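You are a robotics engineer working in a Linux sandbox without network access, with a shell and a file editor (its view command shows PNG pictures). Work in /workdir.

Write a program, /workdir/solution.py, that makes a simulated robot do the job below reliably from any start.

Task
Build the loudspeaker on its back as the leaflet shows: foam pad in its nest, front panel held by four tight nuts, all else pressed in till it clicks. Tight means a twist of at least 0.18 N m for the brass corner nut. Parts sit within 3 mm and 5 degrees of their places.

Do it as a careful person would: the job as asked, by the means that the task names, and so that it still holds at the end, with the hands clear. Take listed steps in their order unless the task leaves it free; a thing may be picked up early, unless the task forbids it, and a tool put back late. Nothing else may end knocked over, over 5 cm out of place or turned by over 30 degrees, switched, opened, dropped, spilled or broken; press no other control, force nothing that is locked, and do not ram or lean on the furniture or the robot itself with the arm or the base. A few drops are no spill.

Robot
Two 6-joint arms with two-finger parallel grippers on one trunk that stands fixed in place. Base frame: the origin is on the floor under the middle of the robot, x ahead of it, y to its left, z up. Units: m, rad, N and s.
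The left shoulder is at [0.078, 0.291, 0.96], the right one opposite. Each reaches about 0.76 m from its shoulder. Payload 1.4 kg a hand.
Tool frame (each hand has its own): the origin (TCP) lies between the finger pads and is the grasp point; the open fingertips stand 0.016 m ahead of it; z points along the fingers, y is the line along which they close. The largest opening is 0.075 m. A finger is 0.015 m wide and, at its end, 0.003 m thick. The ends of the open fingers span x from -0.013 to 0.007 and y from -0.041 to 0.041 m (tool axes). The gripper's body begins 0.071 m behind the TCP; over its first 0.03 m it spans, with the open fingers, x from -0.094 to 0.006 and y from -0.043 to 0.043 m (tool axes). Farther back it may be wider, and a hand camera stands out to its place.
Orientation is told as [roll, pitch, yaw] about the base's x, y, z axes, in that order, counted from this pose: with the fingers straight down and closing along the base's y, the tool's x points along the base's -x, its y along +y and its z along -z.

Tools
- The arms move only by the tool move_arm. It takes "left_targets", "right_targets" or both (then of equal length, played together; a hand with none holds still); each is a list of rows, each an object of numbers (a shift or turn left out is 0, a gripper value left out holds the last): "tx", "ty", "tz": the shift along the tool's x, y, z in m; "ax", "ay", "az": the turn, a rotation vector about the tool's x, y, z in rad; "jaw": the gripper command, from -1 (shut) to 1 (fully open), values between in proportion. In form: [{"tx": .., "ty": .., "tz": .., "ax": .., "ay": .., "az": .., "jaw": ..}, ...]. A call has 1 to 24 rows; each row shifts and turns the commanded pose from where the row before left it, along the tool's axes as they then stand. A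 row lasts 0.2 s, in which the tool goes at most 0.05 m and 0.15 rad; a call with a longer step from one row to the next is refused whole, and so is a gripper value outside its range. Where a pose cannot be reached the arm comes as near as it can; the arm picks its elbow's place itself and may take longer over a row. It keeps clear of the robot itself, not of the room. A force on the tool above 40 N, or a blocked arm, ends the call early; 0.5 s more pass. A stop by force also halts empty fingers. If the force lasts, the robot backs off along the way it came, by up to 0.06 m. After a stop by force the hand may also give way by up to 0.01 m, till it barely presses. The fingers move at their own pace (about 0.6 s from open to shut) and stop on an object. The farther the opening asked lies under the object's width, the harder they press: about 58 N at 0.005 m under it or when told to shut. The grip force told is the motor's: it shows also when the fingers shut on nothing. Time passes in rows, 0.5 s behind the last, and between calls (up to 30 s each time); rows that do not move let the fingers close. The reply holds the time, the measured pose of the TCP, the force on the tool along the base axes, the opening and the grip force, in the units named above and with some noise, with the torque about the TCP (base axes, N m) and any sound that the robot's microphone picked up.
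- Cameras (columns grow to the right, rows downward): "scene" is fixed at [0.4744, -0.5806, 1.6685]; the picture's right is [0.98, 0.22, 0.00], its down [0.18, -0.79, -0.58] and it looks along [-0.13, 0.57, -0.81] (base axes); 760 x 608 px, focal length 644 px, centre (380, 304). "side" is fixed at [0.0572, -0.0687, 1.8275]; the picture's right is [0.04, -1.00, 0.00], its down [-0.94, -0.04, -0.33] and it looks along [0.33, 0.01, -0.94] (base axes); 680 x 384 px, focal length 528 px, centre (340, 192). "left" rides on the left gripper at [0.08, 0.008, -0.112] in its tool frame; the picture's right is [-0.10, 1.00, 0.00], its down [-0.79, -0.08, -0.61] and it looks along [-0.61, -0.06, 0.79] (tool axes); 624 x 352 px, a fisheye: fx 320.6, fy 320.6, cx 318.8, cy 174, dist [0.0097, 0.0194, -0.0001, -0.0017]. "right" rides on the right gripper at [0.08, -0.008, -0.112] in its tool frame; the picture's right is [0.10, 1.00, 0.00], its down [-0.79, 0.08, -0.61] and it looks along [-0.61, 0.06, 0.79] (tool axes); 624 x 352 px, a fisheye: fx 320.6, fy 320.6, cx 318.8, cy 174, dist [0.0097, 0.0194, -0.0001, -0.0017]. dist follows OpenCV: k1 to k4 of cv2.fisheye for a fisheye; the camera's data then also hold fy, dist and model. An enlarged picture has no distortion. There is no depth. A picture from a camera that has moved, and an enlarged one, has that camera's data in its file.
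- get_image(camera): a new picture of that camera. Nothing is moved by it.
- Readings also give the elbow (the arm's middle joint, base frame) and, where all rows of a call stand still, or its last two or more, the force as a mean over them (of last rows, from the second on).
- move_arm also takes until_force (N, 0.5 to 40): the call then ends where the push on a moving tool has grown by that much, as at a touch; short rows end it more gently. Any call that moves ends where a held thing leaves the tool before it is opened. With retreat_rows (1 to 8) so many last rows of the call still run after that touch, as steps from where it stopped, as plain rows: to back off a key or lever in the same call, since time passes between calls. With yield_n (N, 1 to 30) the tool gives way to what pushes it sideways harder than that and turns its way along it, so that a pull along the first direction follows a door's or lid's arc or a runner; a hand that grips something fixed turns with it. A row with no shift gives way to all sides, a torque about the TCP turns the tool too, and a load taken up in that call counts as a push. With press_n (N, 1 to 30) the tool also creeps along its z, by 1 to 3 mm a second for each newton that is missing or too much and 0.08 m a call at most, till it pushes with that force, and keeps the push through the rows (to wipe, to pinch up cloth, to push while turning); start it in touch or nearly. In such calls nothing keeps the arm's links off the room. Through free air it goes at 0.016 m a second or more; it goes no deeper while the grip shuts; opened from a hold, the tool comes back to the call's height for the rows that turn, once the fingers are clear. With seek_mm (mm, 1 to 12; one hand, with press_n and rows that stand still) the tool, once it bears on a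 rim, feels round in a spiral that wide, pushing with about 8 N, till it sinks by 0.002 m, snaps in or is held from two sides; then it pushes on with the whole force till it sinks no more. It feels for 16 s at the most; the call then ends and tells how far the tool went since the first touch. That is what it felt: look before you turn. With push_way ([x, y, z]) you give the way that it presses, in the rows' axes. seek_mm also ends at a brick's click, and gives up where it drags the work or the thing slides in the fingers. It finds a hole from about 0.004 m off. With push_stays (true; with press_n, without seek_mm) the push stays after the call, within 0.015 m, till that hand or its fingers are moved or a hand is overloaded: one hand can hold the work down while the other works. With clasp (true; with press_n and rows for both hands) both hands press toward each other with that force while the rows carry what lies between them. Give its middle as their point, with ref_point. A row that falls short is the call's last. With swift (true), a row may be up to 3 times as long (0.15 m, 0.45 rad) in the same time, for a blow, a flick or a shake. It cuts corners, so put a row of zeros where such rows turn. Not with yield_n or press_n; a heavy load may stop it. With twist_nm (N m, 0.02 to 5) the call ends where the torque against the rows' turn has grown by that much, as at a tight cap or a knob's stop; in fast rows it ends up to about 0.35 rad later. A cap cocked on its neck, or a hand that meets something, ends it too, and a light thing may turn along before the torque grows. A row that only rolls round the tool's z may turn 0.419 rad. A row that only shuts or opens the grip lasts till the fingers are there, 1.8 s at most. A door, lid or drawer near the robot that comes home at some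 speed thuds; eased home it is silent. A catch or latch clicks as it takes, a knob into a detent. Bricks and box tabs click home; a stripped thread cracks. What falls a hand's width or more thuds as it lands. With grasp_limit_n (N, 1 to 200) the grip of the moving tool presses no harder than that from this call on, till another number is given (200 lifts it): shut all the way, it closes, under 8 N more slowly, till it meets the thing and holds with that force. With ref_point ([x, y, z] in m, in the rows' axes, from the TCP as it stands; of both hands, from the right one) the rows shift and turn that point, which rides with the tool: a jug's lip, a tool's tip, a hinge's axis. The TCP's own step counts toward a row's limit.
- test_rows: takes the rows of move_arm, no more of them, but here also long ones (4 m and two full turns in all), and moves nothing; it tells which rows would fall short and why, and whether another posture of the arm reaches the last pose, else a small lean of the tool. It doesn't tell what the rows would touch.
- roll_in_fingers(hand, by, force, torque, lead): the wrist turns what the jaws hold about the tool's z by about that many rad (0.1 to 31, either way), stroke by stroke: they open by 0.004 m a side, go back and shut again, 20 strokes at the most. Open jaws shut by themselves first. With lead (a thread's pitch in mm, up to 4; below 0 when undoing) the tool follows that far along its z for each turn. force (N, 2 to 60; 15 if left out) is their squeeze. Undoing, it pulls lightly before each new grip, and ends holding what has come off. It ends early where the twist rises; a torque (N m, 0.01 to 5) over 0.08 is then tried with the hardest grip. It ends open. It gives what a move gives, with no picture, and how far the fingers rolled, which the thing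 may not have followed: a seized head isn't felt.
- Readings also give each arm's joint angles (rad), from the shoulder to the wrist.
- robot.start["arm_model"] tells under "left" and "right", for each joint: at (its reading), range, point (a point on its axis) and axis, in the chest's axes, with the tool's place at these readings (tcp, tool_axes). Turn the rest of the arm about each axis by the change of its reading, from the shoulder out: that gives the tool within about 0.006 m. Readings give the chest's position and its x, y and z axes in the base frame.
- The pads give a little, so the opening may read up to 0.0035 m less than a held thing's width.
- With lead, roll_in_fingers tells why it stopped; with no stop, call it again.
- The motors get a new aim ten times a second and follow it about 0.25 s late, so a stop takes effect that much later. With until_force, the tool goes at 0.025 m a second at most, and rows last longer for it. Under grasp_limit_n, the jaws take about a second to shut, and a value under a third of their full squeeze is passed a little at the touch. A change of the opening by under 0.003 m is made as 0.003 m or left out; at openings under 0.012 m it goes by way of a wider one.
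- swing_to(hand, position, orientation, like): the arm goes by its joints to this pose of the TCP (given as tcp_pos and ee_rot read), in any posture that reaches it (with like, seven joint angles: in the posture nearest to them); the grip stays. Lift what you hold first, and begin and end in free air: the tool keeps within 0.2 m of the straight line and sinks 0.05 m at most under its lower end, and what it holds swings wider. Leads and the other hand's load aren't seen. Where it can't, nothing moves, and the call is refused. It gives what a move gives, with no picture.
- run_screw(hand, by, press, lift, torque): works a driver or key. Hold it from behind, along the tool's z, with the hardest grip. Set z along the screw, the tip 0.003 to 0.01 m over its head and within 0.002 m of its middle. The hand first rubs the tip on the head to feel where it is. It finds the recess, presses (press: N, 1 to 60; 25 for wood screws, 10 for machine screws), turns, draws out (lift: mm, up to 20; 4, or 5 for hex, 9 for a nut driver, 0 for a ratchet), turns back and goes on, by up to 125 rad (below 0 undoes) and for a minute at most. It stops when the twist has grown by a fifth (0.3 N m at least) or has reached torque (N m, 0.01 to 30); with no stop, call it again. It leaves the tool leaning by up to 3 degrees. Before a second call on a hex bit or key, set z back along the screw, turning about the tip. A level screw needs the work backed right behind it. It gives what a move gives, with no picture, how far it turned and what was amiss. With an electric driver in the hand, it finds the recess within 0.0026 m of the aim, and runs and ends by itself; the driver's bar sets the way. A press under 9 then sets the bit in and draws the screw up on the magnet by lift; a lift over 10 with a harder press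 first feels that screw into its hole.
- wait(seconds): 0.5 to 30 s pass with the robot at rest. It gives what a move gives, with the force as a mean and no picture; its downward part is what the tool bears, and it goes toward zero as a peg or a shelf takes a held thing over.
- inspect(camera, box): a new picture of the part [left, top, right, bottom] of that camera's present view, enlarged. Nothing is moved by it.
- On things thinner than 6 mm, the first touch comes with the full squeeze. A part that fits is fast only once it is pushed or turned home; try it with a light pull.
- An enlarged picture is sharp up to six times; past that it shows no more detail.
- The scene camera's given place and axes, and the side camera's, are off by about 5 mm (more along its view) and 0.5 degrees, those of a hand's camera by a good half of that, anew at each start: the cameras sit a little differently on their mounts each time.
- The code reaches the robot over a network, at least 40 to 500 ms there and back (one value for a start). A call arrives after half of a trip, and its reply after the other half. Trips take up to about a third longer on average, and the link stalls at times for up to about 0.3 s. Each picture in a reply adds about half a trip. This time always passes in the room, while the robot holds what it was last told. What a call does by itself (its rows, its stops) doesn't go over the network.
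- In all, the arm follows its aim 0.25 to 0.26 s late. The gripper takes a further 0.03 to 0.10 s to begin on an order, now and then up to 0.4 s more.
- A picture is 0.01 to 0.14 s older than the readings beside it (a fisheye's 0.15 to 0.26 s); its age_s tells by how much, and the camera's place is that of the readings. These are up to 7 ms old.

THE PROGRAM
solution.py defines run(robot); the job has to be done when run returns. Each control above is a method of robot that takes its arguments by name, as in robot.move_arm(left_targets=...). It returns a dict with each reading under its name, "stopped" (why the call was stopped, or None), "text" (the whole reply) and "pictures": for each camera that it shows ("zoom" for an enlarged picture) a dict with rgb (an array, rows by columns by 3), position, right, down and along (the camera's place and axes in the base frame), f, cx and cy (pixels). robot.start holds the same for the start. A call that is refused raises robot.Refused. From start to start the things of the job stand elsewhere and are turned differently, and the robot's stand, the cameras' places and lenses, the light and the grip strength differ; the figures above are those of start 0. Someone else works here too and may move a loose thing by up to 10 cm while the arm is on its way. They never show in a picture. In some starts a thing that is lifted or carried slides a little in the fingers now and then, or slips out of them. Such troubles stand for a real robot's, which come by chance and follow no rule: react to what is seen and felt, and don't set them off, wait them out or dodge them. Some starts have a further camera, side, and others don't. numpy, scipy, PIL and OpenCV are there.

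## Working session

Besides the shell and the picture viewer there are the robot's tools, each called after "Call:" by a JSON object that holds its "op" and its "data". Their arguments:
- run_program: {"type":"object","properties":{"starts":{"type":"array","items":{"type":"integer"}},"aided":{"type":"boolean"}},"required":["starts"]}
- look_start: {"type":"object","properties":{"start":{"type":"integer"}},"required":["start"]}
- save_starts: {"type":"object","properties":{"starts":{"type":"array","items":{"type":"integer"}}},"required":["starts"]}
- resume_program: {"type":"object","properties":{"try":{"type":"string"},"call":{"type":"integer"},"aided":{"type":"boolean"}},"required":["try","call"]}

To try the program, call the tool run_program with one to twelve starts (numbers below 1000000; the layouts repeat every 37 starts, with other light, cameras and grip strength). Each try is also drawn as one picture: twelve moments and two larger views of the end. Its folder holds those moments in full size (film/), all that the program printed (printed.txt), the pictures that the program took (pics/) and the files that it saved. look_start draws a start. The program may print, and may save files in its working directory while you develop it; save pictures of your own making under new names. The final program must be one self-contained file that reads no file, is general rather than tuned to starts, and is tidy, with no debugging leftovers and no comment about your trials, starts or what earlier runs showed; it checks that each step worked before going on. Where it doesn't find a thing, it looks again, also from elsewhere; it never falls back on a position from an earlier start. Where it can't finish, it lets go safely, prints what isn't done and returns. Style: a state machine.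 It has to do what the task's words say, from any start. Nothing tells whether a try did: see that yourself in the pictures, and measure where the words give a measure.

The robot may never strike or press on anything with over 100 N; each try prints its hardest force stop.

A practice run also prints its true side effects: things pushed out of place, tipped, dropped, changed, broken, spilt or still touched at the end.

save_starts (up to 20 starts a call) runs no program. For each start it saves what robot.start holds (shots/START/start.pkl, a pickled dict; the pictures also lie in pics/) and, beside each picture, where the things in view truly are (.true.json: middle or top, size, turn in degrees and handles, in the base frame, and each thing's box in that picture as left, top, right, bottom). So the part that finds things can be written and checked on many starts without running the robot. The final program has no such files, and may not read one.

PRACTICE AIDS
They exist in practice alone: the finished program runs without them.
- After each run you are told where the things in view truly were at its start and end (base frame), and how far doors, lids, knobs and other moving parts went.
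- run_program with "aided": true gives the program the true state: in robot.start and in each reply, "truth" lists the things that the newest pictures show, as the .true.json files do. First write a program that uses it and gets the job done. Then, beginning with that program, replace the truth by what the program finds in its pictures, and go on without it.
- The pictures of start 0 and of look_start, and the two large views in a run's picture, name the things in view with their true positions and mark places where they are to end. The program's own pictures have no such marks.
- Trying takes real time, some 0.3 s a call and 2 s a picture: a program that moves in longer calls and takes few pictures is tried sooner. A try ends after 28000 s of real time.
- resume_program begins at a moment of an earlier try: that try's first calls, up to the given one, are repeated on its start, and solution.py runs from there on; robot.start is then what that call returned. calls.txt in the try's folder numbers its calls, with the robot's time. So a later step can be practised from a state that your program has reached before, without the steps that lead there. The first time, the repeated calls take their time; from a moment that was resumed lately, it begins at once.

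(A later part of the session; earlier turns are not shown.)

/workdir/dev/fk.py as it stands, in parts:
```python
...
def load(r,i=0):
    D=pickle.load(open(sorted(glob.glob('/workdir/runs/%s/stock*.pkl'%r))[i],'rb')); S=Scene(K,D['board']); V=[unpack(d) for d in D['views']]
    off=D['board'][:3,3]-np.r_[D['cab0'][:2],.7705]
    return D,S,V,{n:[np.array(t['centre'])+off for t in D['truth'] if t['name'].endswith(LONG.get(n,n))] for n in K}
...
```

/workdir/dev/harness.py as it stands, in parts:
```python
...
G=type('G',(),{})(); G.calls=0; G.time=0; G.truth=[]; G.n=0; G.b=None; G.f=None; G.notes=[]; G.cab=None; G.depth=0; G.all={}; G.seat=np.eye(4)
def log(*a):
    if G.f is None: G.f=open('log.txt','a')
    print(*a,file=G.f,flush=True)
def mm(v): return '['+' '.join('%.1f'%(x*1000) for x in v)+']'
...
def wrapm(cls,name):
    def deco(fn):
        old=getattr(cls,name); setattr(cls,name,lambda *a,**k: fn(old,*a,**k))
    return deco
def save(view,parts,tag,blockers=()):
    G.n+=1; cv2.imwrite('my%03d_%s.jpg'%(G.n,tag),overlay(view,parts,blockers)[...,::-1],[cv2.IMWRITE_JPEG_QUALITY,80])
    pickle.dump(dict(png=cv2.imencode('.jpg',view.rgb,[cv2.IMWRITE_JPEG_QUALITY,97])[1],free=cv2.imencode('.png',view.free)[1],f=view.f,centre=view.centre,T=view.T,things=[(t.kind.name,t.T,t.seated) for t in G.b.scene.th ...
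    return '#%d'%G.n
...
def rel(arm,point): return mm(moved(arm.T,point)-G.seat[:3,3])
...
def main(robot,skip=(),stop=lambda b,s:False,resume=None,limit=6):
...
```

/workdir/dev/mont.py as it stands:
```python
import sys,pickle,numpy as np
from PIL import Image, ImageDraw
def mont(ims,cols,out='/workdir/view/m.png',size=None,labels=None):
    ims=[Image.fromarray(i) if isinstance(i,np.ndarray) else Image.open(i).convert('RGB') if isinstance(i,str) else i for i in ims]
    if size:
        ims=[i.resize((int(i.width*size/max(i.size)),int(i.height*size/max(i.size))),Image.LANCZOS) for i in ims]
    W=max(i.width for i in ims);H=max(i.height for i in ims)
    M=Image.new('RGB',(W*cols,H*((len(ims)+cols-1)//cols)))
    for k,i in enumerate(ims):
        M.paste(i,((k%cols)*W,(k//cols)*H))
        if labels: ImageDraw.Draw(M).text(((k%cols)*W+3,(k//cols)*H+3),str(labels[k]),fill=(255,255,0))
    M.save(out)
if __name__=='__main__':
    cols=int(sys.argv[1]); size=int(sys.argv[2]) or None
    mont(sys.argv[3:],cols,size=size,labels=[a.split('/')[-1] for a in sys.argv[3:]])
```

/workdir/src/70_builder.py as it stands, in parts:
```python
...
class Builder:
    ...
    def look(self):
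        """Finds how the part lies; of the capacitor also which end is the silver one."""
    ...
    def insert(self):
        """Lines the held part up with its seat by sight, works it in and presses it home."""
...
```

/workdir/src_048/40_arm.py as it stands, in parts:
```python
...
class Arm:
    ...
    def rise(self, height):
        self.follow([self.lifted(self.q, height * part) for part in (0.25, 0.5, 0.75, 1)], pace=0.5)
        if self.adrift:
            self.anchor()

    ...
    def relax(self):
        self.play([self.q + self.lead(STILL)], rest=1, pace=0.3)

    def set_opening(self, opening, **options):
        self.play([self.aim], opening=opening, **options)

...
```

View /workdir/view/m.png

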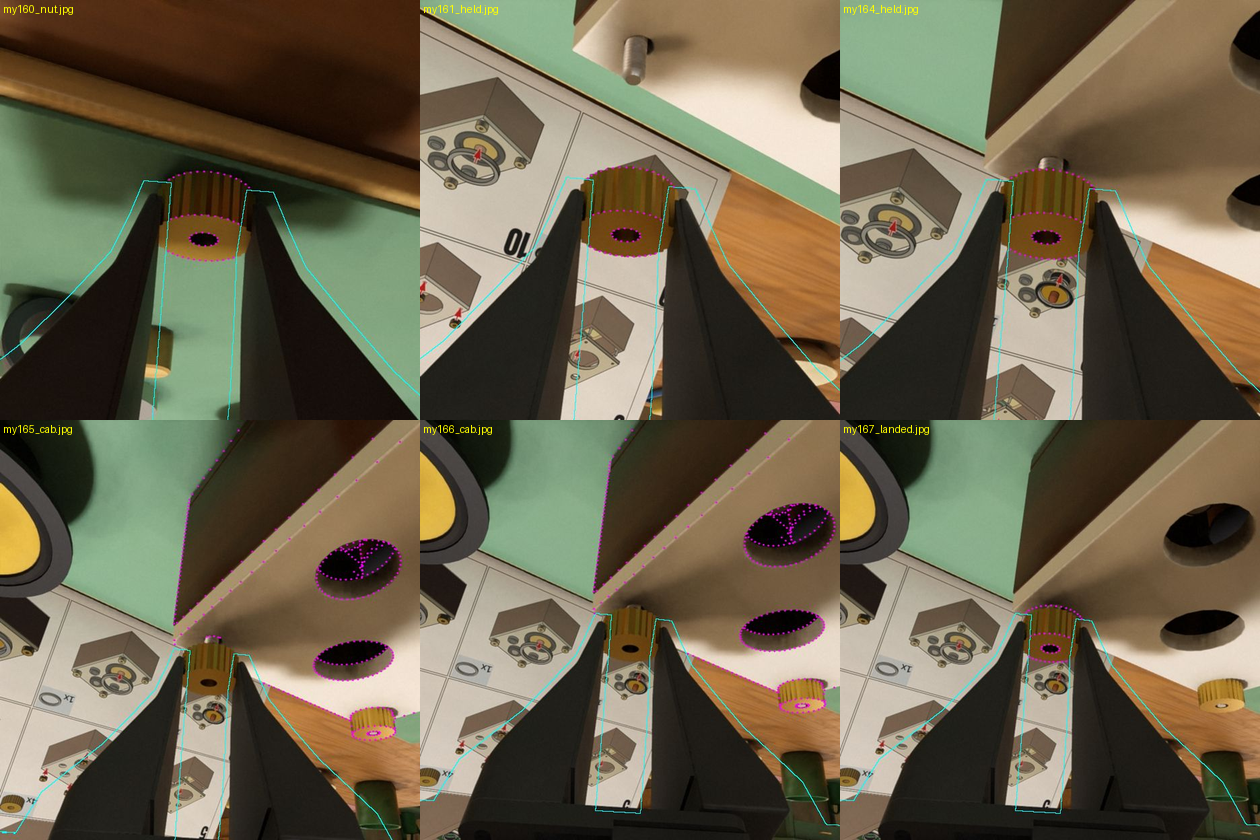

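```bash
cd /workdir && python3 -c "
import pickle
for n in (161,164,165,166,167,168):
    d=pickle.load(open('runs/051_start160/v%03d.pkl'%n,'rb'))
    print(n,[(t['name'][-8:],t['centre'],t['yaw'],t['tilt']) for t in d['truth'] if ('nut' in t['name'] and t['centre'][0]>0.5) or 'cabinet' in t['name'] or 'panel' in t['name']])
"; cat src/40_arm.py
```

```text
161 [('nt panel', [0.447, 0.045, 0.86], -89.0, 0), ('rner nut', [0.544, 0.103, 0.87], -99.0, 0), ('rner nut', [0.544, -0.011, 0.915], 9.0, 0), (' cabinet', [0.447, 0.044, 0.823], -89.0, 0)]
164 [('nt panel', [0.447, 0.045, 0.86], -89.0, 0), ('rner nut', [0.544, 0.103, 0.87], -99.0, 0), ('rner nut', [0.542, -0.013, 0.882], 9.0, 1), (' cabinet', [0.447, 0.044, 0.823], -89.0, 0)]
165 [('nt panel', [0.447, 0.045, 0.86], -89.0, 0), ('rner nut', [0.544, 0.103, 0.87], -99.0, 0), ('rner nut', [0.542, -0.013, 0.882], 9.0, 1), (' cabinet', [0.447, 0.044, 0.823], -89.0, 0)]
166 [('nt panel', [0.447, 0.044, 0.86], -89.0, 0), ('rner nut', [0.544, 0.102, 0.87], -99.0, 0), ('rner nut', [0.545, -0.012, 0.877], 9.0, 0), (' cabinet', [0.447, 0.044, 0.823], -89.0, 0)]
167 [('nt panel', [0.447, 0.044, 0.86], -89.0, 0), ('rner nut', [0.544, 0.102, 0.87], -99.0, 0), ('rner nut', [0.545, -0.012, 0.877], 9.0, 0), (' cabinet', [0.447, 0.044, 0.823], -89.0, 0)]
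168 [('nt panel', [0.447, 0.044, 0.86], -89.0, 0), ('rner nut', [0.544, 0.102, 0.87], -99.0, 0), ('rner nut', [0.618, 0.089, 0.782], 78.0, 90), (' cabinet', [0.447, 0.044, 0.823], -89.0, 0)]


# ---------------------------------------------------------------- one arm

JOINTS = [0, 1, 3, 4, 5, 6]
SQUARE = np.array([0, 0, np.pi / 2, 0, np.pi / 2, 0])
STIFFNESS = np.array([80.0, 80, 80, 10, 10, 10])
LINK_MASS = np.array([1.3, 0.9, 0.45, 0.4, 0.7])
MAX_OPENING = 0.075
# Calibration: joint zeros, sag, backlash, shift and tilt of the base, shift and tilt of the hand.
CAL_SPREAD = np.r_[[.02, .02, .02, .04, .05, .06], [1e-6, 1e-3, 3e-3, 6e-3, 8e-3, 1e-6], [1e-6] * 3, .012, 1e-6, 1e-6,
                   [7e-4] * 6, [.012] * 3, [.015] * 2, [.004] * 3, [.004] * 2]
CAL_USUAL = np.r_[[0] * 6, [0, 1e-3, 2e-3, 5e-3, 5e-3, 0], [0] * 3, .008, 0, 0,
                  [-2.2e-3, -1.3e-3, -2e-4, -4e-4, -1.5e-3, -1.2e-3], [0] * 10]


class Chain:
    """The kinematics of an arm as its readings tell them."""

    def __init__(self, start, side):
        model = start["arm_model"][side]
        chest = np.array(start["chest position"])
        self.range = np.array(model["range"])[JOINTS]
        self.zero = np.array(model["at"])[JOINTS]
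        self.points = np.array(model["point"])[JOINTS] + chest
        self.axes = unit(np.array(model["axis"])[JOINTS])
        u, _, vt = np.linalg.svd(np.array(model["tool_axes"]).T)
        self.tool = pose(u @ vt, np.array(model["tcp"]) + chest)
        self.tool, self.points, self.axes = self.links(SQUARE)
        self.zero = SQUARE
        self.sense = np.sign((self.axes * [Z, Y, Y, Y, Z, X]).sum(1))
        self.base, self.shoulder, elbow, pitch = self.points[:4]
        wrist = np.r_[self.points[4, :2], self.points[5, 2]]
        self.wrist_in_tool = moved(inv(self.tool), wrist)
        self.lengths = [np.linalg.norm(d) for d in (elbow - self.shoulder, pitch - elbow, wrist - pitch)]
        self.crook = np.arctan2(*(pitch - elbow)[[0, 2]])

    def links(self, q):
        """The tool's pose, and a point on each joint's axis with that axis."""
        R, p, points, axes = np.eye(3), np.zeros(3), np.empty((6, 3)), np.empty((6, 3))
        for i in range(6):
            points[i], axes[i] = R @ self.points[i] + p, R @ self.axes[i]
            R = R @ turn(self.axes[i] * (q[i] - self.zero[i]))
            p = points[i] - R @ self.points[i]
        return pose(R, p) @ self.tool, points, axes

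    def jacobian(self, q):
        T, points, axes = self.links(q)
        return T, np.vstack([np.cross(axes, T[:3, 3] - points).T, axes.T])

    def solve(self, T):
        """Joint angles for many poses at once, and how far they stay inside the arm's limits (rad)."""
        upper, fore, neck = self.lengths
        w = T[..., :3, :3] @ self.wrist_in_tool + T[..., :3, 3] - self.base
        a1 = np.arctan2(w[..., 1], w[..., 0])
        M = turn(np.multiply.outer(-a1, Z)) @ T[..., :3, :3] @ self.tool[:3, :3].T
        pitch = np.arctan2(-M[..., 2, 0], M[..., 0, 0])
        r = np.hypot(w[..., 0], w[..., 1]) - (self.shoulder - self.base)[0] - neck * np.cos(pitch)
        h = w[..., 2] - (self.shoulder - self.base)[2] + neck * np.sin(pitch)
        c = (r * r + h * h - upper ** 2 - fore ** 2) / (2 * upper * fore)
        bend = np.arccos(np.clip(c, -1, 1))
        a2 = np.arctan2(r, h) - np.arctan2(fore * np.sin(bend), upper + fore * np.cos(bend))
        a3 = bend - self.crook
        q = SQUARE + self.sense * np.stack([a1, a2, a3, wrap(pitch - a2 - a3), np.arcsin(np.clip(M[..., 1, 0], -1, 1)),
                                            np.arctan2(-M[..., 1, 2], M[..., 1, 1])], -1)
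        room = np.minimum(q - self.range[:, 0], self.range[:, 1] - q)
        room[..., 2] = np.minimum(room[..., 2], (bend - 0.3) / 4 - np.maximum(c - 1, 0))
        room[..., 4] -= 0.25
        return q, room.min(-1)

    def exact(self, T):
        q = self.solve(T)[0]
        C, J = self.jacobian(q)
        return q + np.linalg.solve(J.T @ J + 1e-6 * np.eye(6), J.T @ gap(C, T))

    def weight(self, q, load):
        """The torque that the arm's own weight and a load (N) put on each joint."""
        T, p, axes = self.links(q)
        middles = np.array([(p[1] + p[2]) / 2, (p[2] + p[3]) / 2, p[4], p[5], moved(T, [-0.044, 0, -0.09]), T[:3, 3]])
        weights = np.r_[9.81 * LINK_MASS, load]
        levers = np.array([weights[max(i - 1, 0):] @ (middles[max(i - 1, 0):] - p[i]) for i in range(6)])
        return levers[:, 0] * axes[:, 1] - levers[:, 1] * axes[:, 0]


class Calibration:
    """Where the hand truly is at given joint readings, learnt from what its camera sees."""

    def __init__(self, chain):
        self.chain, self.values, self.seen = chain, CAL_USUAL.copy(), []
        self.cov, self.load = np.diag(CAL_SPREAD ** 2), 0.0

    def terms(self, q, slack):
        torque = self.chain.weight(q, self.load)
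        return np.hstack([np.eye(6), np.diag(torque), np.diag(np.tanh(torque / 0.03)), np.diag(slack)])

    @property
    def base_shift(self):
        return self.values[24:27]

    def ends(self):
        v = self.values
        R = turn(np.r_[v[27:29], 0])
        base = pose(R, self.base_shift + self.chain.shoulder - R @ self.chain.shoulder)
        return base, pose(turn(np.r_[v[32:34], 0]), v[29:32])

    def true(self, q, slack):
        base, hand = self.ends()
        return base @ self.chain.links(q + self.terms(q, slack) @ self.values[:24])[0] @ hand

    def rough_joints(self, T):
        """Joint readings for many true poses, sag and backlash left out, with the room to the limits."""
        base, hand = self.ends()
        q, room = self.chain.solve(inv(base) @ T @ inv(hand))
        q = q - self.values[:6]
        return q, np.minimum(room, np.minimum(q - self.chain.range[:, 0], self.chain.range[:, 1] - q).min(-1))

    def joints(self, T, slack):
        base, hand = self.ends()
        true = q = self.chain.exact(inv(base) @ T @ inv(hand))
        for _ in range(2):
            q = true - self.terms(q, slack) @ self.values[:24]
        return q

    def slopes(self, q, slack):
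        T, J = self.chain.jacobian(q + self.values[:6])
        lever = T[:3, 3] - self.chain.shoulder
        return np.c_[J @ self.terms(q, slack), np.eye(6)[:, :3], np.r_[np.cross(X, lever), X], np.r_[np.cross(Y, lever), Y],
                     np.r_[T[:3, :3], np.zeros((3, 3))], np.r_[np.zeros((3, 2)), T[:3, :2]]]

    def doubt(self, q, slack):
        """Covariance of the hand's true pose."""
        A = self.slopes(q, slack)
        return A @ self.cov @ A.T + np.diag([5e-4] * 3 + [2e-3] * 3) ** 2

    def learn(self, q, slack, T, cov):
        self.seen.append((q, slack, T, np.linalg.inv(cov + np.diag([3e-4] * 3 + [1.2e-3] * 3) ** 2)))
        for rounds in range(4):
            H = np.diag(CAL_SPREAD ** -2.0)
            g = H @ (CAL_USUAL - self.values)
            for q, slack, T, W in self.seen:
                A, e = self.slopes(q, slack), gap(self.true(q, slack), T)
                W = W / (1 + (e @ W @ e / 25 if rounds else 0))
                H, g = H + A.T @ W @ A, g + A.T @ W @ e
            self.cov = np.linalg.inv(H)
            self.values = self.values + self.cov @ g


class Link:
    """Calls the robot's controls and listens: a part snaps as it latches, and pops as it comes out again."""

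    def __init__(self, robot):
        self.robot, self.start, self.latched, self.arms = robot, robot.start, False, []

    def __call__(self, control, **arguments):
        try:
            reply = getattr(self.robot, control)(**arguments)
        except self.robot.Refused as refusal:
            raise Stopped(str(refusal)) from None
        for sound in re.findall("snap|click|pop", " ".join(re.findall("^heard.*", reply["text"], re.MULTILINE))):
            self.latched = sound != "pop"
        return reply


# A moving joint trails its command by its sag plus or minus its play (rad); both are learnt on the way.
USUAL_SAG = np.array([0, -3.5, -3, 0, 0, 0]) * 1e-3
USUAL_PLAY = np.array([7.5, 25, 14, 16, 12.5, 13]) * 1e-3
WRIST_LAG, BREAKAWAY = np.array([0, 0, 0, 0.45, 0.45, 0.45]), 0.04
LIFT, FINE_JOINTS = 1, [1, 3, 4, 5]
STILL = np.zeros(6)
ZOOMS = {"wide": 210, "normal": 160, "close": 100}


def jaw(opening):
    return float(np.clip(2 * opening / MAX_OPENING - 1, -1, 1))


class Arm:
    """Moves one arm by its joints, allowing for their friction, and takes pictures with its camera."""

    def __init__(self, link, side):
        self.link, self.side, self.sign = link, side, 1 if side == "left" else -1
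        link.arms.append(self)
        self.chain = Chain(link.start, side)
        self.calibration = Calibration(self.chain)
        self.q = None
        self.read(link.start)
        self.aim, self.way, self.adrift = self.q.copy(), STILL, True
        self.sag, self.play_width = USUAL_SAG.copy(), USUAL_PLAY.copy()
        picture = link.start["pictures"][side]
        self.camera = inv(self.reading) @ View(picture).T
        self.lens = picture["f"], picture["cx"], picture["cy"], np.array(picture["rgb"].shape[1::-1])
        self.grip_frame, self.finger_doubt, self.barred = np.eye(4), 6.0, []
        self.held, self.H = None, None

    def read(self, reply):
        side = self.side
        self.reading = pose(Rotation.from_euler("xyz", reply[f"{side}_ee_rot"]).as_matrix() @ FINGERS_DOWN,
                            reply[f"{side}_tcp_pos"])
        before, self.q = self.q, self.chain.exact(self.reading)
        if before is not None:
            pulled = self.aim - self.q - self.lead(STILL)
            self.way = np.where((np.abs(self.q - before) > 0.002) | (np.abs(pulled) > 0.7 * self.play_width),
                                np.sign(pulled), self.way)
        self.force, self.torque = np.array(reply[f"{side}_force"]), np.array(reply[f"{side}_ft_torque"])
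        self.opening = reply[f"{side}_gripper_width"]

    @property
    def T(self):
        """Where the hand truly is."""
        return self.calibration.true(self.q, self.way) @ self.grip_frame

    @property
    def eye(self):
        """The camera's place in the hand's axes."""
        return (inv(self.grip_frame) @ self.camera)[:3, 3]

    def hulls(self):
        """Boxes round the arm's links."""
        joints = np.vstack([self.chain.links(self.q)[1][1:], moved(self.T, [self.eye, -0.04 * (X + Z)])])
        cube = 0.05 * grid((-1, 1), (-1, 1), (-1, 1))
        return [np.vstack([a + cube, b + cube]) for a, b in zip(joints, joints[1:])]

    def joints(self, T, way=STILL):
        return self.calibration.joints(T @ inv(self.grip_frame), way)

    def rates(self, point):
        """How a point of the hand (tool axes) shifts and turns with each joint."""
        T, J = self.chain.jacobian(self.q)
        return np.vstack([J[:3] + np.cross(J[3:].T, T[:3, :3] @ point).T, J[3:]])

    def bearing(self, force, point=np.zeros(3)):
        """How far the commands must lead the joints for the hand to push with this force at this point."""
        return self.rates(point)[:3].T @ force / STIFFNESS

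    def lead(self, way):
        return self.sag + way * self.play_width + self.bearing(self.calibration.load * Z)

    def rows(self, aims, pace):
        """Rows for move_arm along straight lines in joint space, each with the aim that it ends at."""
        rows = []
        for last, aim in zip([self.aim] + aims, aims):
            count, size = 1, np.inf
            while size > pace:
                path = np.linspace(last, aim, count + 1)
                poses = np.array([self.chain.links(q)[0] for q in path])
                steps = inv(poses[:-1]) @ poses[1:]
                shifts, turns = steps[:, :3, 3], rotvec(steps[:, :3, :3])
                size = max(np.linalg.norm(shifts, axis=1).max() / 0.048, np.linalg.norm(turns, axis=1).max() / 0.145,
                           np.abs(aim - last).max() / count / 0.17)
                count = max(count + 1, int(count * size / pace))
            rows += [(q, dict(zip(("tx", "ty", "tz", "ax", "ay", "az"), values)))
                     for q, values in zip(path[1:], np.c_[shifts, turns].tolist())]
        return rows

    def send(self, rows, **options):
        """Plays the rows. A stop sets the commands of both arms back to where they are; a pose out of reach does not."""
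        for first in range(0, len(rows), 24):
            batch = rows[first:first + 24]
            reply = self.link("move_arm", **{f"{self.side}_targets": [row for _, row in batch]}, **options)
            self.aim = batch[-1][0]
            self.read(reply)
            if reply["stopped"]:
                for arm in self.link.arms:
                    arm.read(reply)
                    arm.aim, arm.adrift = arm.q + arm.lead(STILL), True
                raise Stopped(reply["stopped"])
            if "out of reach" in reply["text"]:
                self.aim, self.adrift = self.q + self.lead(STILL), True
                self.anchor()
                raise OutOfReach("a pose is out of the arm's reach")

    def play(self, aims, rest=0, pace=1.0, opening=None, **options):
        """Commands the joints through the aims, then rests; the fingers set out for the opening at once."""
        rows = self.rows(list(aims) + [aims[-1]] * rest, pace)
        if opening is not None:
            rows[0][1]["jaw"] = jaw(opening)
        self.send(rows, **options)

    def anchor(self):
        """Sets the command anew after a stop, in free air."""
        self.aim = np.clip(self.aim, *(self.chain.range + (0.02, -0.02)).T)
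        T = self.chain.links(self.aim)[0]
        angles = Rotation.from_matrix(T[:3, :3] @ FINGERS_DOWN).as_euler("xyz")
        self.read(self.link("swing_to", hand=self.side, position=T[:3, 3].tolist(), orientation=angles.tolist(),
                            like=np.insert(self.aim, 2, 0).tolist()))
        self.adrift = False

    def follow(self, path, rest=2, pace=1.0, free=True, **options):
        """Takes the joints along a path, each command leading its joint by what friction holds back."""
        aims, way, run = [], STILL, STILL
        for last, q in zip([self.q] + list(path), path):
            step = q - last
            now = np.where(np.abs(step) > 0.0008, np.sign(step), way)
            run, way = np.abs(step) + run * (now == way), now
            if not aims:
                aims.append(last + self.lead(0.8 * way))
            aims.append(q + self.lead(way))
        self.play(aims, rest, pace, **options)
        if free and rest >= 2 and not self.adrift:
            miss = np.where(run > 0.012, np.clip(path[-1] - self.q, -0.015, 0.015), 0)
            self.sag = self.sag + 0.25 * miss + 0.05 * (USUAL_SAG - self.sag)
            self.play_width = np.clip(self.play_width + 0.12 * way * miss, 0.5 * USUAL_PLAY, 2 * USUAL_PLAY)
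            if np.abs(self.sag - USUAL_SAG).max() > 0.015:
                self.sag, self.adrift = USUAL_SAG.copy(), True

    def arrive(self, T):
        """Takes the hand slowly down to T, and makes sure that nothing has held it up."""
        self.glide(T, pace=0.3)
        miss = gap(self.T, T)
        if np.linalg.norm(miss[:3]) > 0.009 or np.linalg.norm(miss[3:]) > 0.07:
            raise OutOfReach("something is in the hand's way")

    def glide(self, T, **options):
        """Takes the hand to T on a straight line."""
        far = gap(self.T, T)
        count = int(max(np.linalg.norm(far[:3]) / 0.016, np.linalg.norm(far[3:]) / 0.08)) + 1
        way = np.sign(self.joints(T) - self.q)
        self.follow([self.joints(P, way) for P in blend(self.T, T, np.arange(1, count + 1) / count)], **options)

    def sweep(self, poses, push=0.0):
        """Aims that take the hand briskly through the poses, pushing down with so many newtons."""
        path = np.array([self.joints(T) for T in poses])
        speeds = np.gradient(path, axis=0)
        ways = np.tanh(speeds / np.abs(speeds).max() / 0.015)
        speeds[[0, -1]] *= [[0.5], [0]]
        return [q + self.lead(way) + WRIST_LAG * speed + self.bearing(-Z * push) for q, way, speed in zip(path, ways, speeds)]

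    def lifted(self, q, height):
        """The joints with the hand higher: straight up as far as the arm reaches, then by the shoulder alone."""
        T, heights = self.chain.links(q)[0], np.linspace(height, 0, 9)
        straight = heights[np.argmax(np.r_[self.chain.solve(shift(np.outer(heights[:-1], Z)) @ T)[1] > 0.02, True])]
        q = self.chain.exact(shift(0, 0, straight) @ T) if straight else q.copy()
        q[LIFT] += (height - straight) / self.chain.jacobian(q)[1][2, LIFT]
        return q

    def rise(self, height):
        self.follow([self.lifted(self.q, height * part) for part in (0.25, 0.5, 0.75, 1)], pace=0.5)
        if self.adrift:
            self.anchor()

    def fine_step(self, point, move, angle):
        """The turns of the shoulder's lift and the wrist that shift a point of the hand and turn it about the upright."""
        rates, step = self.rates(point), np.zeros(6)
        if angle is None:
            step[FINE_JOINTS[:3]] = np.linalg.solve(rates[:3, FINE_JOINTS[:3]], move)
        else:
            step[FINE_JOINTS] = np.linalg.solve(rates[[0, 1, 2, 5]][:, FINE_JOINTS], np.r_[move, angle])
        return step, np.abs(step) * (np.linalg.norm(rates[:3], axis=0) + 0.1 * np.abs(rates[5]))

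    def trim(self, point, goal, within, R=None, above=(0, 0), tries=6):
        """Brings a point of the hand (tool axes) to the goal and, if R is given, the hand to that heading.

        The point may stay within the heights `above` the goal, on the arc along which the shoulder will lower it.
        """
        extra, last = STILL, STILL
        for _ in range(tries):
            angle = None if R is None else rotvec(R @ self.T[:3, :3].T)[2]
            step, effect = self.fine_step(point, goal - moved(self.T, point), angle)
            rate = self.rates(point)[2, LIFT]
            height = -step[LIFT] * rate
            level = above[0] - 2 * within < height < above[1] + 2 * within
            step[LIFT], effect[LIFT] = 0 if level else (np.mean(above) - height) / rate, 0 if level else np.inf
            if np.linalg.norm(effect) < within:
                return
            step *= effect > 0.5 * within
            extra = np.where(step * last > 0, extra + 0.7 * step, 0)
            aim = self.q + step + extra + self.lead(np.sign(step))
            self.play([(aim + self.q + self.lead(np.sign(step) * 0.5)) / 2, aim], rest=2)
            last = step

    def touch_down(self, q, point):
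        """Lifts the hand, and lowers it till it bears lightly on what a point of it meets at about the joint angles q.

        The wrist takes a run-up, always from the same side, so that it stops at the same distance from its command.
        """
        lift, wrist = np.eye(6)[LIFT], np.eye(6)[3] + np.eye(6)[4]
        down = lift / abs(self.rates(point)[2, LIFT])
        high, ready = q - 0.011 * down + self.lead(-lift), q + self.lead(lift + wrist)
        firm = ready + lift * (q + BREAKAWAY - ready)
        self.play([high] * 2 + [high - wrist * (0.025 + self.play_width)] * 2 + [high] + [high + wrist * self.play_width] * 3
                  + [ready - 0.008 * down, ready, firm], rest=2)

    def lower(self, point, depth):
        """Lowers the hand by the shoulder alone, which leaves the wrist at rest."""
        step = np.zeros(6)
        step[LIFT] = -depth / self.rates(point)[2, LIFT]
        self.follow([self.q + step], pace=0.1, free=False)

    def rub(self, point, move, angle, force, drag):
        """Slides a point of the hand sideways against a drag (N), while it bears down with a light force."""
        step = self.fine_step(point, move, angle)[0]
        step[LIFT] = 0
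        way = np.sign(step)
        way[LIFT] = -np.sign(self.rates(point)[2, LIFT])
        base, pull = self.q + self.lead(way) + self.bearing(-Z * force, point), self.bearing(drag * unit(move), point)
        self.play([base + pull / 2 - 0.3 * np.sign(step) * self.play_width, base + pull + step / 2, base + pull + step], rest=1)

    def haul(self, T, way, force):
        """Moves toward T against a friction of about this force along `way`; returns a better guess of that friction."""
        aim = self.joints(T) + self.bearing(force * way)
        self.play([aim + self.lead(np.sign(aim - self.q))], rest=1, pace=0.2)
        give = way @ self.rates(np.zeros(3))[:3] @ self.bearing(way)
        return np.clip(force + 0.7 * (T - self.T)[:3, 3] @ way / give, 0, 18)

    def push(self, point, force):
        """Pushes straight down at a point of the hand."""
        ahead = self.bearing(-Z * force, point)
        aim = self.q + ahead + self.lead(np.sign(ahead) * (np.abs(ahead) > 0.004))
        self.play([(self.aim + aim) / 2, aim], rest=1)

    def relax(self):
        self.play([self.q + self.lead(STILL)], rest=1, pace=0.3)

    def set_opening(self, opening, **options):
        self.play([self.aim], opening=opening, **options)

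    def look(self, zoom="normal", at=None):
        """A picture from the hand's camera, centred on a point if one is given."""
        f, cx, cy, size = self.lens
        hand, middle = self.calibration.true(self.q, self.way), np.array([cx, cy])
        if at is not None:
            c = moved(inv(hand @ self.camera), at)
            middle = middle + f * unit(c[:2]) * np.arctan2(np.linalg.norm(c[:2]), c[2])
        half = np.array([ZOOMS[zoom], 60])
        middle = np.clip(middle, half, size - half)
        box = np.r_[middle - half, middle + half].round().astype(int).tolist()
        view = View(self.link("inspect", camera=self.side, box=box)["pictures"]["zoom"])
        view.in_hand = inv(self.reading) @ view.T
        view.T = hand @ view.in_hand
        view.cover([moved(self.T, hull) for hull in hand_hulls(self.opening, self.finger_doubt)])
        return view

    def learn_from(self, view, landmarks):
        """Corrects the calibration, and the view's pose, by things whose places are known."""
        hand = self.calibration.true(self.q, self.way)
        twists = np.linalg.cholesky(self.calibration.doubt(self.q, self.way))
        found = fit_hard([view], landmarks, hand[:3, 3], twists)
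        view.blurred.clear()
        if found.score < 0.6 or found.count < 50:
            return False
        self.calibration.learn(self.q, self.way, inv(found.move) @ hand, np.linalg.inv(found.information + np.eye(6)))
        view.T = inv(found.move) @ view.T
        return True

    def find_fingers(self, views):
        """Learns where the fingers are from views that show them open."""
        views = [copy(view) for view in views]
        for view in views:
            view.T, view.free, view.blurred = view.in_hand, np.ones_like(view.free), {}
        found = fit_hard(views, [(finger_shape(), np.eye(4))], np.zeros(3), spreads(np.eye(3) * 0.004, np.eye(3) * 0.003))
        if found.score > 0.5:
            self.grip_frame, self.finger_doubt = found.move, 1.5
        return found.score > 0.5
```

```bash
cd /workdir && cat dev/stub.py; cat solution.py; cat dev/lib.py | head -30
```

```text
import sys,os; sys.path.insert(0,'/workdir/dev')
import harness
def run(robot):
    harness.main(robot,limit=22,stop=lambda b,s:harness.G.time>3800)
import sys,os; sys.path.insert(0,'/workdir/dev')
import harness,tumble
def run(robot):
    if os.getcwd().endswith('start126'):
        old=harness.lib.plan_move; left=[2]
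        def plan(scene,arms,thing,seat):
            k=thing.kind; r=k.righting
            if k.name=='woofer' and harness.tilt_of(thing.T)>0.9 and left[0]:
                left[0]-=1; k.righting=harness.Grasps(*(c[r.width>0.04] for c in r)); k.righting=harness.joined(k.righting,harness.Grasps(r.G[r.width<0.04],r.width[r.width<0.04],r.cost[r.width<0.04]))
                start=harness.lib.stands
                def stands(arm,relief,kind,grasps,T,*a):
                    c,p,o=start(arm,relief,kind,grasps,T,*a)
                    if T is thing.T: c=c+1e3*(grasps.width<0.04)
                    return c,p,o
                harness.lib.stands=stands
                try: return old(scene,arms,thing,seat)
                finally: harness.lib.stands=start; k.righting=r
            return old(scene,arms,thing,seat)
        harness.lib.plan_move=plan
        return tumble.main(robot,[('woofer',[(0,62,0.003)])],[3,11,12])
    harness.main(robot,limit=30,stop=lambda b,s:harness.G.time>3800)
import glob,pickle,time,json,sys
sys.path.insert(0,'/workdir/dev')
for _f in sorted(glob.glob('/workdir/src/[0-8]*.py')):
    exec(compile(open(_f).read(),_f,'exec'))
np.set_printoptions(linewidth=200,suppress=True,precision=2)
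from mont import mont
def overlay(v,parts,blockers=(),up=1,col=(255,0,255),img=None):
    if img is None:
        img=v.rgb.copy(); e=cv2.morphologyEx(v.free,cv2.MORPH_GRADIENT,np.ones((2,2),np.uint8))>0; img[e]=(0,255,255)
        img=cv2.resize(img,None,fx=up,fy=up,interpolation=cv2.INTER_CUBIC)
    for u in outline_in(v,parts,blockers,np.zeros(3))[0]:
        cv2.circle(img,tuple((((u+.5)*up-.5)*16).round().astype(int).tolist()),14*up,col,-1,cv2.LINE_AA,4)
    return img
def dumpv(v): return dict(rgb=v.rgb,f=v.f,centre=v.centre,T=v.T,free=v.free)
def loadv(d):
    v=View.__new__(View); v.__dict__.update(d); v.blurred={}; return v
def truth(start):
    return {(t['name'],tuple(t['centre'])):t for f in glob.glob(f'/workdir/shots/{start}/pics/*.true.json') for t in json.load(open(f))['things']}.values()
def radial(arm,p,lean,dh=0,bank=0):
    d=np.asarray(p)-arm.chain.base
    return pose(leaning(np.arctan2(d[1],d[0])+dh*DEG,lean*DEG,bank*DEG),p)
```

```bash
cd /workdir && cat > solution.py <<'E'
import sys,os; sys.path.insert(0,'/workdir/dev')
import harness
from harness import *
def run(robot):
    def tr(arm,tag):
        v=arm.look('close',at=G.b.thing.middle); log('   TRUTH',tag,[(t['centre'],t['yaw'],t['tilt']) for t in G.truth if 'nut' in t['name'] and t['centre'][0]>.5 and t['centre'][1]<.095],rel(arm,arm.H[:3,3]),'w %.1f'%(arm.opening*1000),mm(arm.aim-arm.q),save(v,[],'x'))
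    @wrapm(Builder,'let_go')
    def _(old,self):
        arm=self.move.arm
        tr(arm,'before')
        arm.calibration.load=0.0
        arm.relax(); tr(arm,'relaxed')
        self.thing.T,arm.held=arm.T@arm.H,None
        arm.set_opening(self.move.place.opening,grasp_limit_n=200); tr(arm,'open')
        arm.rise(0.03)
    harness.main(robot,limit=30,resume='051_start160',stop=lambda b,s:s.name=='STANCE')
E
```

```text
(no output)
```

Call:
{"op": "resume_program", "data": {"try": "051_start160", "call": 772, "aided": true}}

```text
start 160: the program ran to its end; ended at 1868 s after 32 calls; force stops 0; side effects: spk nut3 is still touched; picture: runs/052_start160/film.png
truly, at the start (base frame, m): yellow foam pad middle [0.601, 0.369, 0.784], turned -90.0 degrees; cream front panel middle [0.526, 0.222, 0.789], turned -90.0 degrees; green crossover board middle [0.444, 0.422, 0.785], turned 114.0 degrees; blue capacitor middle [0.496, 0.413, 0.779], turned -19.0 degrees; brass corner nut middle [0.421, -0.086, 0.776], turned -90.0 degrees; brass corner nut middle [0.421, -0.144, 0.776], turned -90.0 degrees; brass corner nut middle [0.421, -0.202, 0.776], turned -90.0 degrees; brass corner nut middle [0.394, -0.251, 0.776], turned -7.0 degrees; woofer middle [0.606, -0.116, 0.803], turned -90.0 degrees; silver trim ring middle [0.606, -0.256, 0.775], turned -90.0 degrees; tweeter middle [0.469, -0.065, 0.786], turned -67.0 degrees; grey port tube middle [0.499, -0.271, 0.785], turned -3.0 degrees; grey port tube middle [0.484, -0.371, 0.773], turned -172.0 degrees; speaker cabinet middle [0.526, 0.044, 0.823], turned -90.0 degrees; speaker work board middle [0.526, 0.044, 0.773], turned -90.0 degrees
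truly, at the end (base frame, m): yellow foam pad middle [0.4, 0.042, 0.794], turned 89.0 degrees; cream front panel middle [0.445, 0.043, 0.86], turned -90.0 degrees; green crossover board middle [0.498, 0.043, 0.795], turned -90.0 degrees; blue capacitor middle [0.498, 0.024, 0.801], turned 30.0 degrees; brass corner nut middle [0.349, -0.014, 0.87], turned 53.0 degrees; brass corner nut middle [0.543, 0.099, 0.87], turned -100.0 degrees; brass corner nut middle [0.349, 0.1, 0.87], turned 85.0 degrees; brass corner nut middle [0.222, -0.526, 1.012], turned -77.0 degrees; woofer middle [0.606, -0.116, 0.803], turned -90.0 degrees; silver trim ring middle [0.606, -0.256, 0.775], turned -90.0 degrees; tweeter middle [0.469, -0.065, 0.786], turned -67.0 degrees; grey port tube middle [0.498, -0.276, 0.784], turned -82.0 degrees; grey port tube middle [0.484, -0.371, 0.773], turned -172.0 degrees
truly, parts that move: lighter trigger slides from 0 (shut) to 3 (open) mm: -0 at the start, -0 to -0 on the way, -0 at the end
left: ['nut', 'tube', 'tube', 'tweeter', 'woofer', 'ring'] t 1868 cpu 4 mem 124 nut:INSERT:ValueError
```

```bash
cd /workdir && cat runs/052_start160/log.txt | cut -c1-250
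```

```text
RESUMED /workdir/runs/051_start160/ck0772.pkl
INSERT nut c772 t1809 u2 r0
   held 0.64 [-0.0 0.2 -0.0 0.2 0.0 -0.1] w 20.5 err [-1.3 1.6 1.5] y9 t0 #161
   cabinet 0.64/356 [-0.7 -0.4 0.5] [-0.5 -0.2 -7.9] total [-78.3 -0.6 9.3] true [-79.0 0.0 -1553.3] #162
   cabinet 0.64/356 [-0.1 0.0 0.5] [-0.5 -0.4 -0.8] total [-78.3 -0.6 8.5] true [-79.0 0.0 -1553.3] #163
   stud 0.69/20 [0.4 -0.5 -0.0]
   held 0.11 [-0.1 -0.2 0.1 1.7 -6.9 -0.8] w 20.5 err [0.3 -2.6 2.1] y9 t1 #164
   cabinet 0.60/333 [-2.2 3.2 0.9] [-1.2 -3.8 5.1] total [-80.5 2.1 13.6] true [-79.0 0.0 -1553.3] #165
   peck 31/28/-1 [0.5 -0.9 8.9] lag [2.4 26.0 10.8 -1.1 13.3 0.5]
   cabinet 0.60/338 [-0.1 -0.4 -0.1] [-1.3 -2.0 2.3] total [-80.5 1.3 15.9] true [-79.0 0.0 -1553.3] #166
   landed 0.57 off [-1.47 -1.37 -1.6] tilt 0.5 Fz 0.8 #167
   peck 31/29/-1 [3.4 1.7 8.9] lag [0.8 21.8 17.4 0.4 9.6 -0.4]
   cabinet 0.58/350 [-0.9 0.7 -0.2] [-2.2 -2.8 1.7] total [-81.2 1.6 17.6] true [-79.0 0.0 -1553.3] #168
   landed 0.63 off [1.92 0.51 -1.4] tilt 0.3 Fz -0.1 #169
   peck 31/29/-1 [0.8 1.0 7.9] lag [1.1 36.7 -15.5 24.4 12.5 -0.0]
   cabinet 0.59/336 [0.1 -0.1 0.0] [-2.0 -2.9 -1.2] total [-80.7 1.4 16.5] true [-79.0 0.0 -1553.3] #170
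   landed 0.54 off [-2.02 -0.93 -2.6] tilt 0.1 Fz 0.2 #171
   peck 31/28/-1 [-0.1 -0.3 8.6] lag [1.3 39.3 -13.7 9.4 11.0 -0.0]
   cabinet 0.60/332 [-0.9 0.7 -0.1] [-1.8 -2.1 0.5] total [-81.4 1.8 17.0] true [-79.0 0.0 -1553.3] #172
   landed 0.57 off [-1.75 -1.39 -1.8] tilt 0.2 Fz 1.9 #173
   peck 31/29/-1 [2.3 1.2 8.2] lag [2.7 34.8 -7.0 8.5 14.3 0.6]
   cabinet 0.59/344 [0.4 -0.4 -0.1] [-2.0 -2.4 -0.8] total [-80.7 1.3 16.2] true [-79.0 0.0 -1553.3] #174
   landed 0.54 off [-0.45 0.17 -2.2] tilt 0.1 Fz 0.1 #175
   peck 31/29/-1 [2.3 0.7 6.9] lag [1.9 33.0 -7.9 8.3 12.1 0.7]
   cabinet 0.60/340 [-0.3 0.3 0.1] [-1.8 -3.2 0.3] total [-80.7 1.4 16.6] true [-79.0 0.0 -1553.3] #176
   landed 0.42 off [-2.14 -1.79 -3.7] tilt 0.3 Fz 1.1 #177
   peck 31/28/-1 [1.7 0.1 3.6] lag [3.5 23.8 1.2 -7.5 13.0 1.5]
   cabinet 0.60/327 [-0.4 -0.0 -0.2] [-2.7 -3.4 -1.6] total [-80.7 1.2 15.0] true [-79.0 0.0 -1553.3] #178
   landed 0.37 off [-7.21 -5.12 -6.7] tilt 1.6 Fz 0.9 #179
   TROUBLE enter:73 / insert:283 / _:10 / tr:6 / overlay:11 / outline_in:195 / outlines:189 / vstack:292 ValueError('need at least one array to concatenate')
FINISH nut c795 t1849 u3 r102
   held 0.75 [-0.5 -0.1 0.1 1.1 -33.3 -0.0] w 20.5 err [-0.7 0.8 0.1] y-7 t1 #181
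Not done: nut, tube, tube, tweeter, woofer, ring (need at least one array to concatenate)
```

```bash
cd /workdir && sed -i "s/save(v,\[\],'x')/save(v,[G.b.thing.part],'x')/" solution.py
```

```text
(no output)
```

Call:
{"op": "resume_program", "data": {"try": "051_start160", "call": 772, "aided": true}}

```text
start 160: the program ran to its end; ended at 1854 s after 25 calls; force stops 0; side effects: none; picture: runs/053_start160/film.png
truly, at the start (base frame, m): yellow foam pad middle [0.601, 0.369, 0.784], turned -90.0 degrees; cream front panel middle [0.526, 0.222, 0.789], turned -90.0 degrees; green crossover board middle [0.444, 0.422, 0.785], turned 114.0 degrees; blue capacitor middle [0.496, 0.413, 0.779], turned -19.0 degrees; brass corner nut middle [0.421, -0.086, 0.776], turned -90.0 degrees; brass corner nut middle [0.421, -0.144, 0.776], turned -90.0 degrees; brass corner nut middle [0.421, -0.202, 0.776], turned -90.0 degrees; brass corner nut middle [0.394, -0.251, 0.776], turned -7.0 degrees; woofer middle [0.606, -0.116, 0.803], turned -90.0 degrees; silver trim ring middle [0.606, -0.256, 0.775], turned -90.0 degrees; tweeter middle [0.469, -0.065, 0.786], turned -67.0 degrees; grey port tube middle [0.499, -0.271, 0.785], turned -3.0 degrees; grey port tube middle [0.484, -0.371, 0.773], turned -172.0 degrees; speaker cabinet middle [0.526, 0.044, 0.823], turned -90.0 degrees; speaker work board middle [0.526, 0.044, 0.773], turned -90.0 degrees
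truly, at the end (base frame, m): yellow foam pad middle [0.401, 0.043, 0.794], turned 90.0 degrees; cream front panel middle [0.446, 0.045, 0.86], turned -89.0 degrees; brass corner nut middle [0.351, -0.014, 0.87], turned 55.0 degrees; brass corner nut middle [0.543, 0.102, 0.87], turned -99.0 degrees; brass corner nut middle [0.35, 0.1, 0.87], turned 86.0 degrees; brass corner nut middle [0.545, -0.012, 0.876], turned 9.0 degrees; woofer middle [0.606, -0.116, 0.803], turned -90.0 degrees; silver trim ring middle [0.606, -0.256, 0.775], turned -90.0 degrees; tweeter middle [0.469, -0.065, 0.786], turned -67.0 degrees; grey port tube middle [0.498, -0.276, 0.784], turned -82.0 degrees; grey port tube middle [0.484, -0.371, 0.773], turned -172.0 degrees
left: ['nut', 'tube', 'tube', 'tweeter', 'woofer', 'ring'] t 1854 cpu 2 mem 124
```

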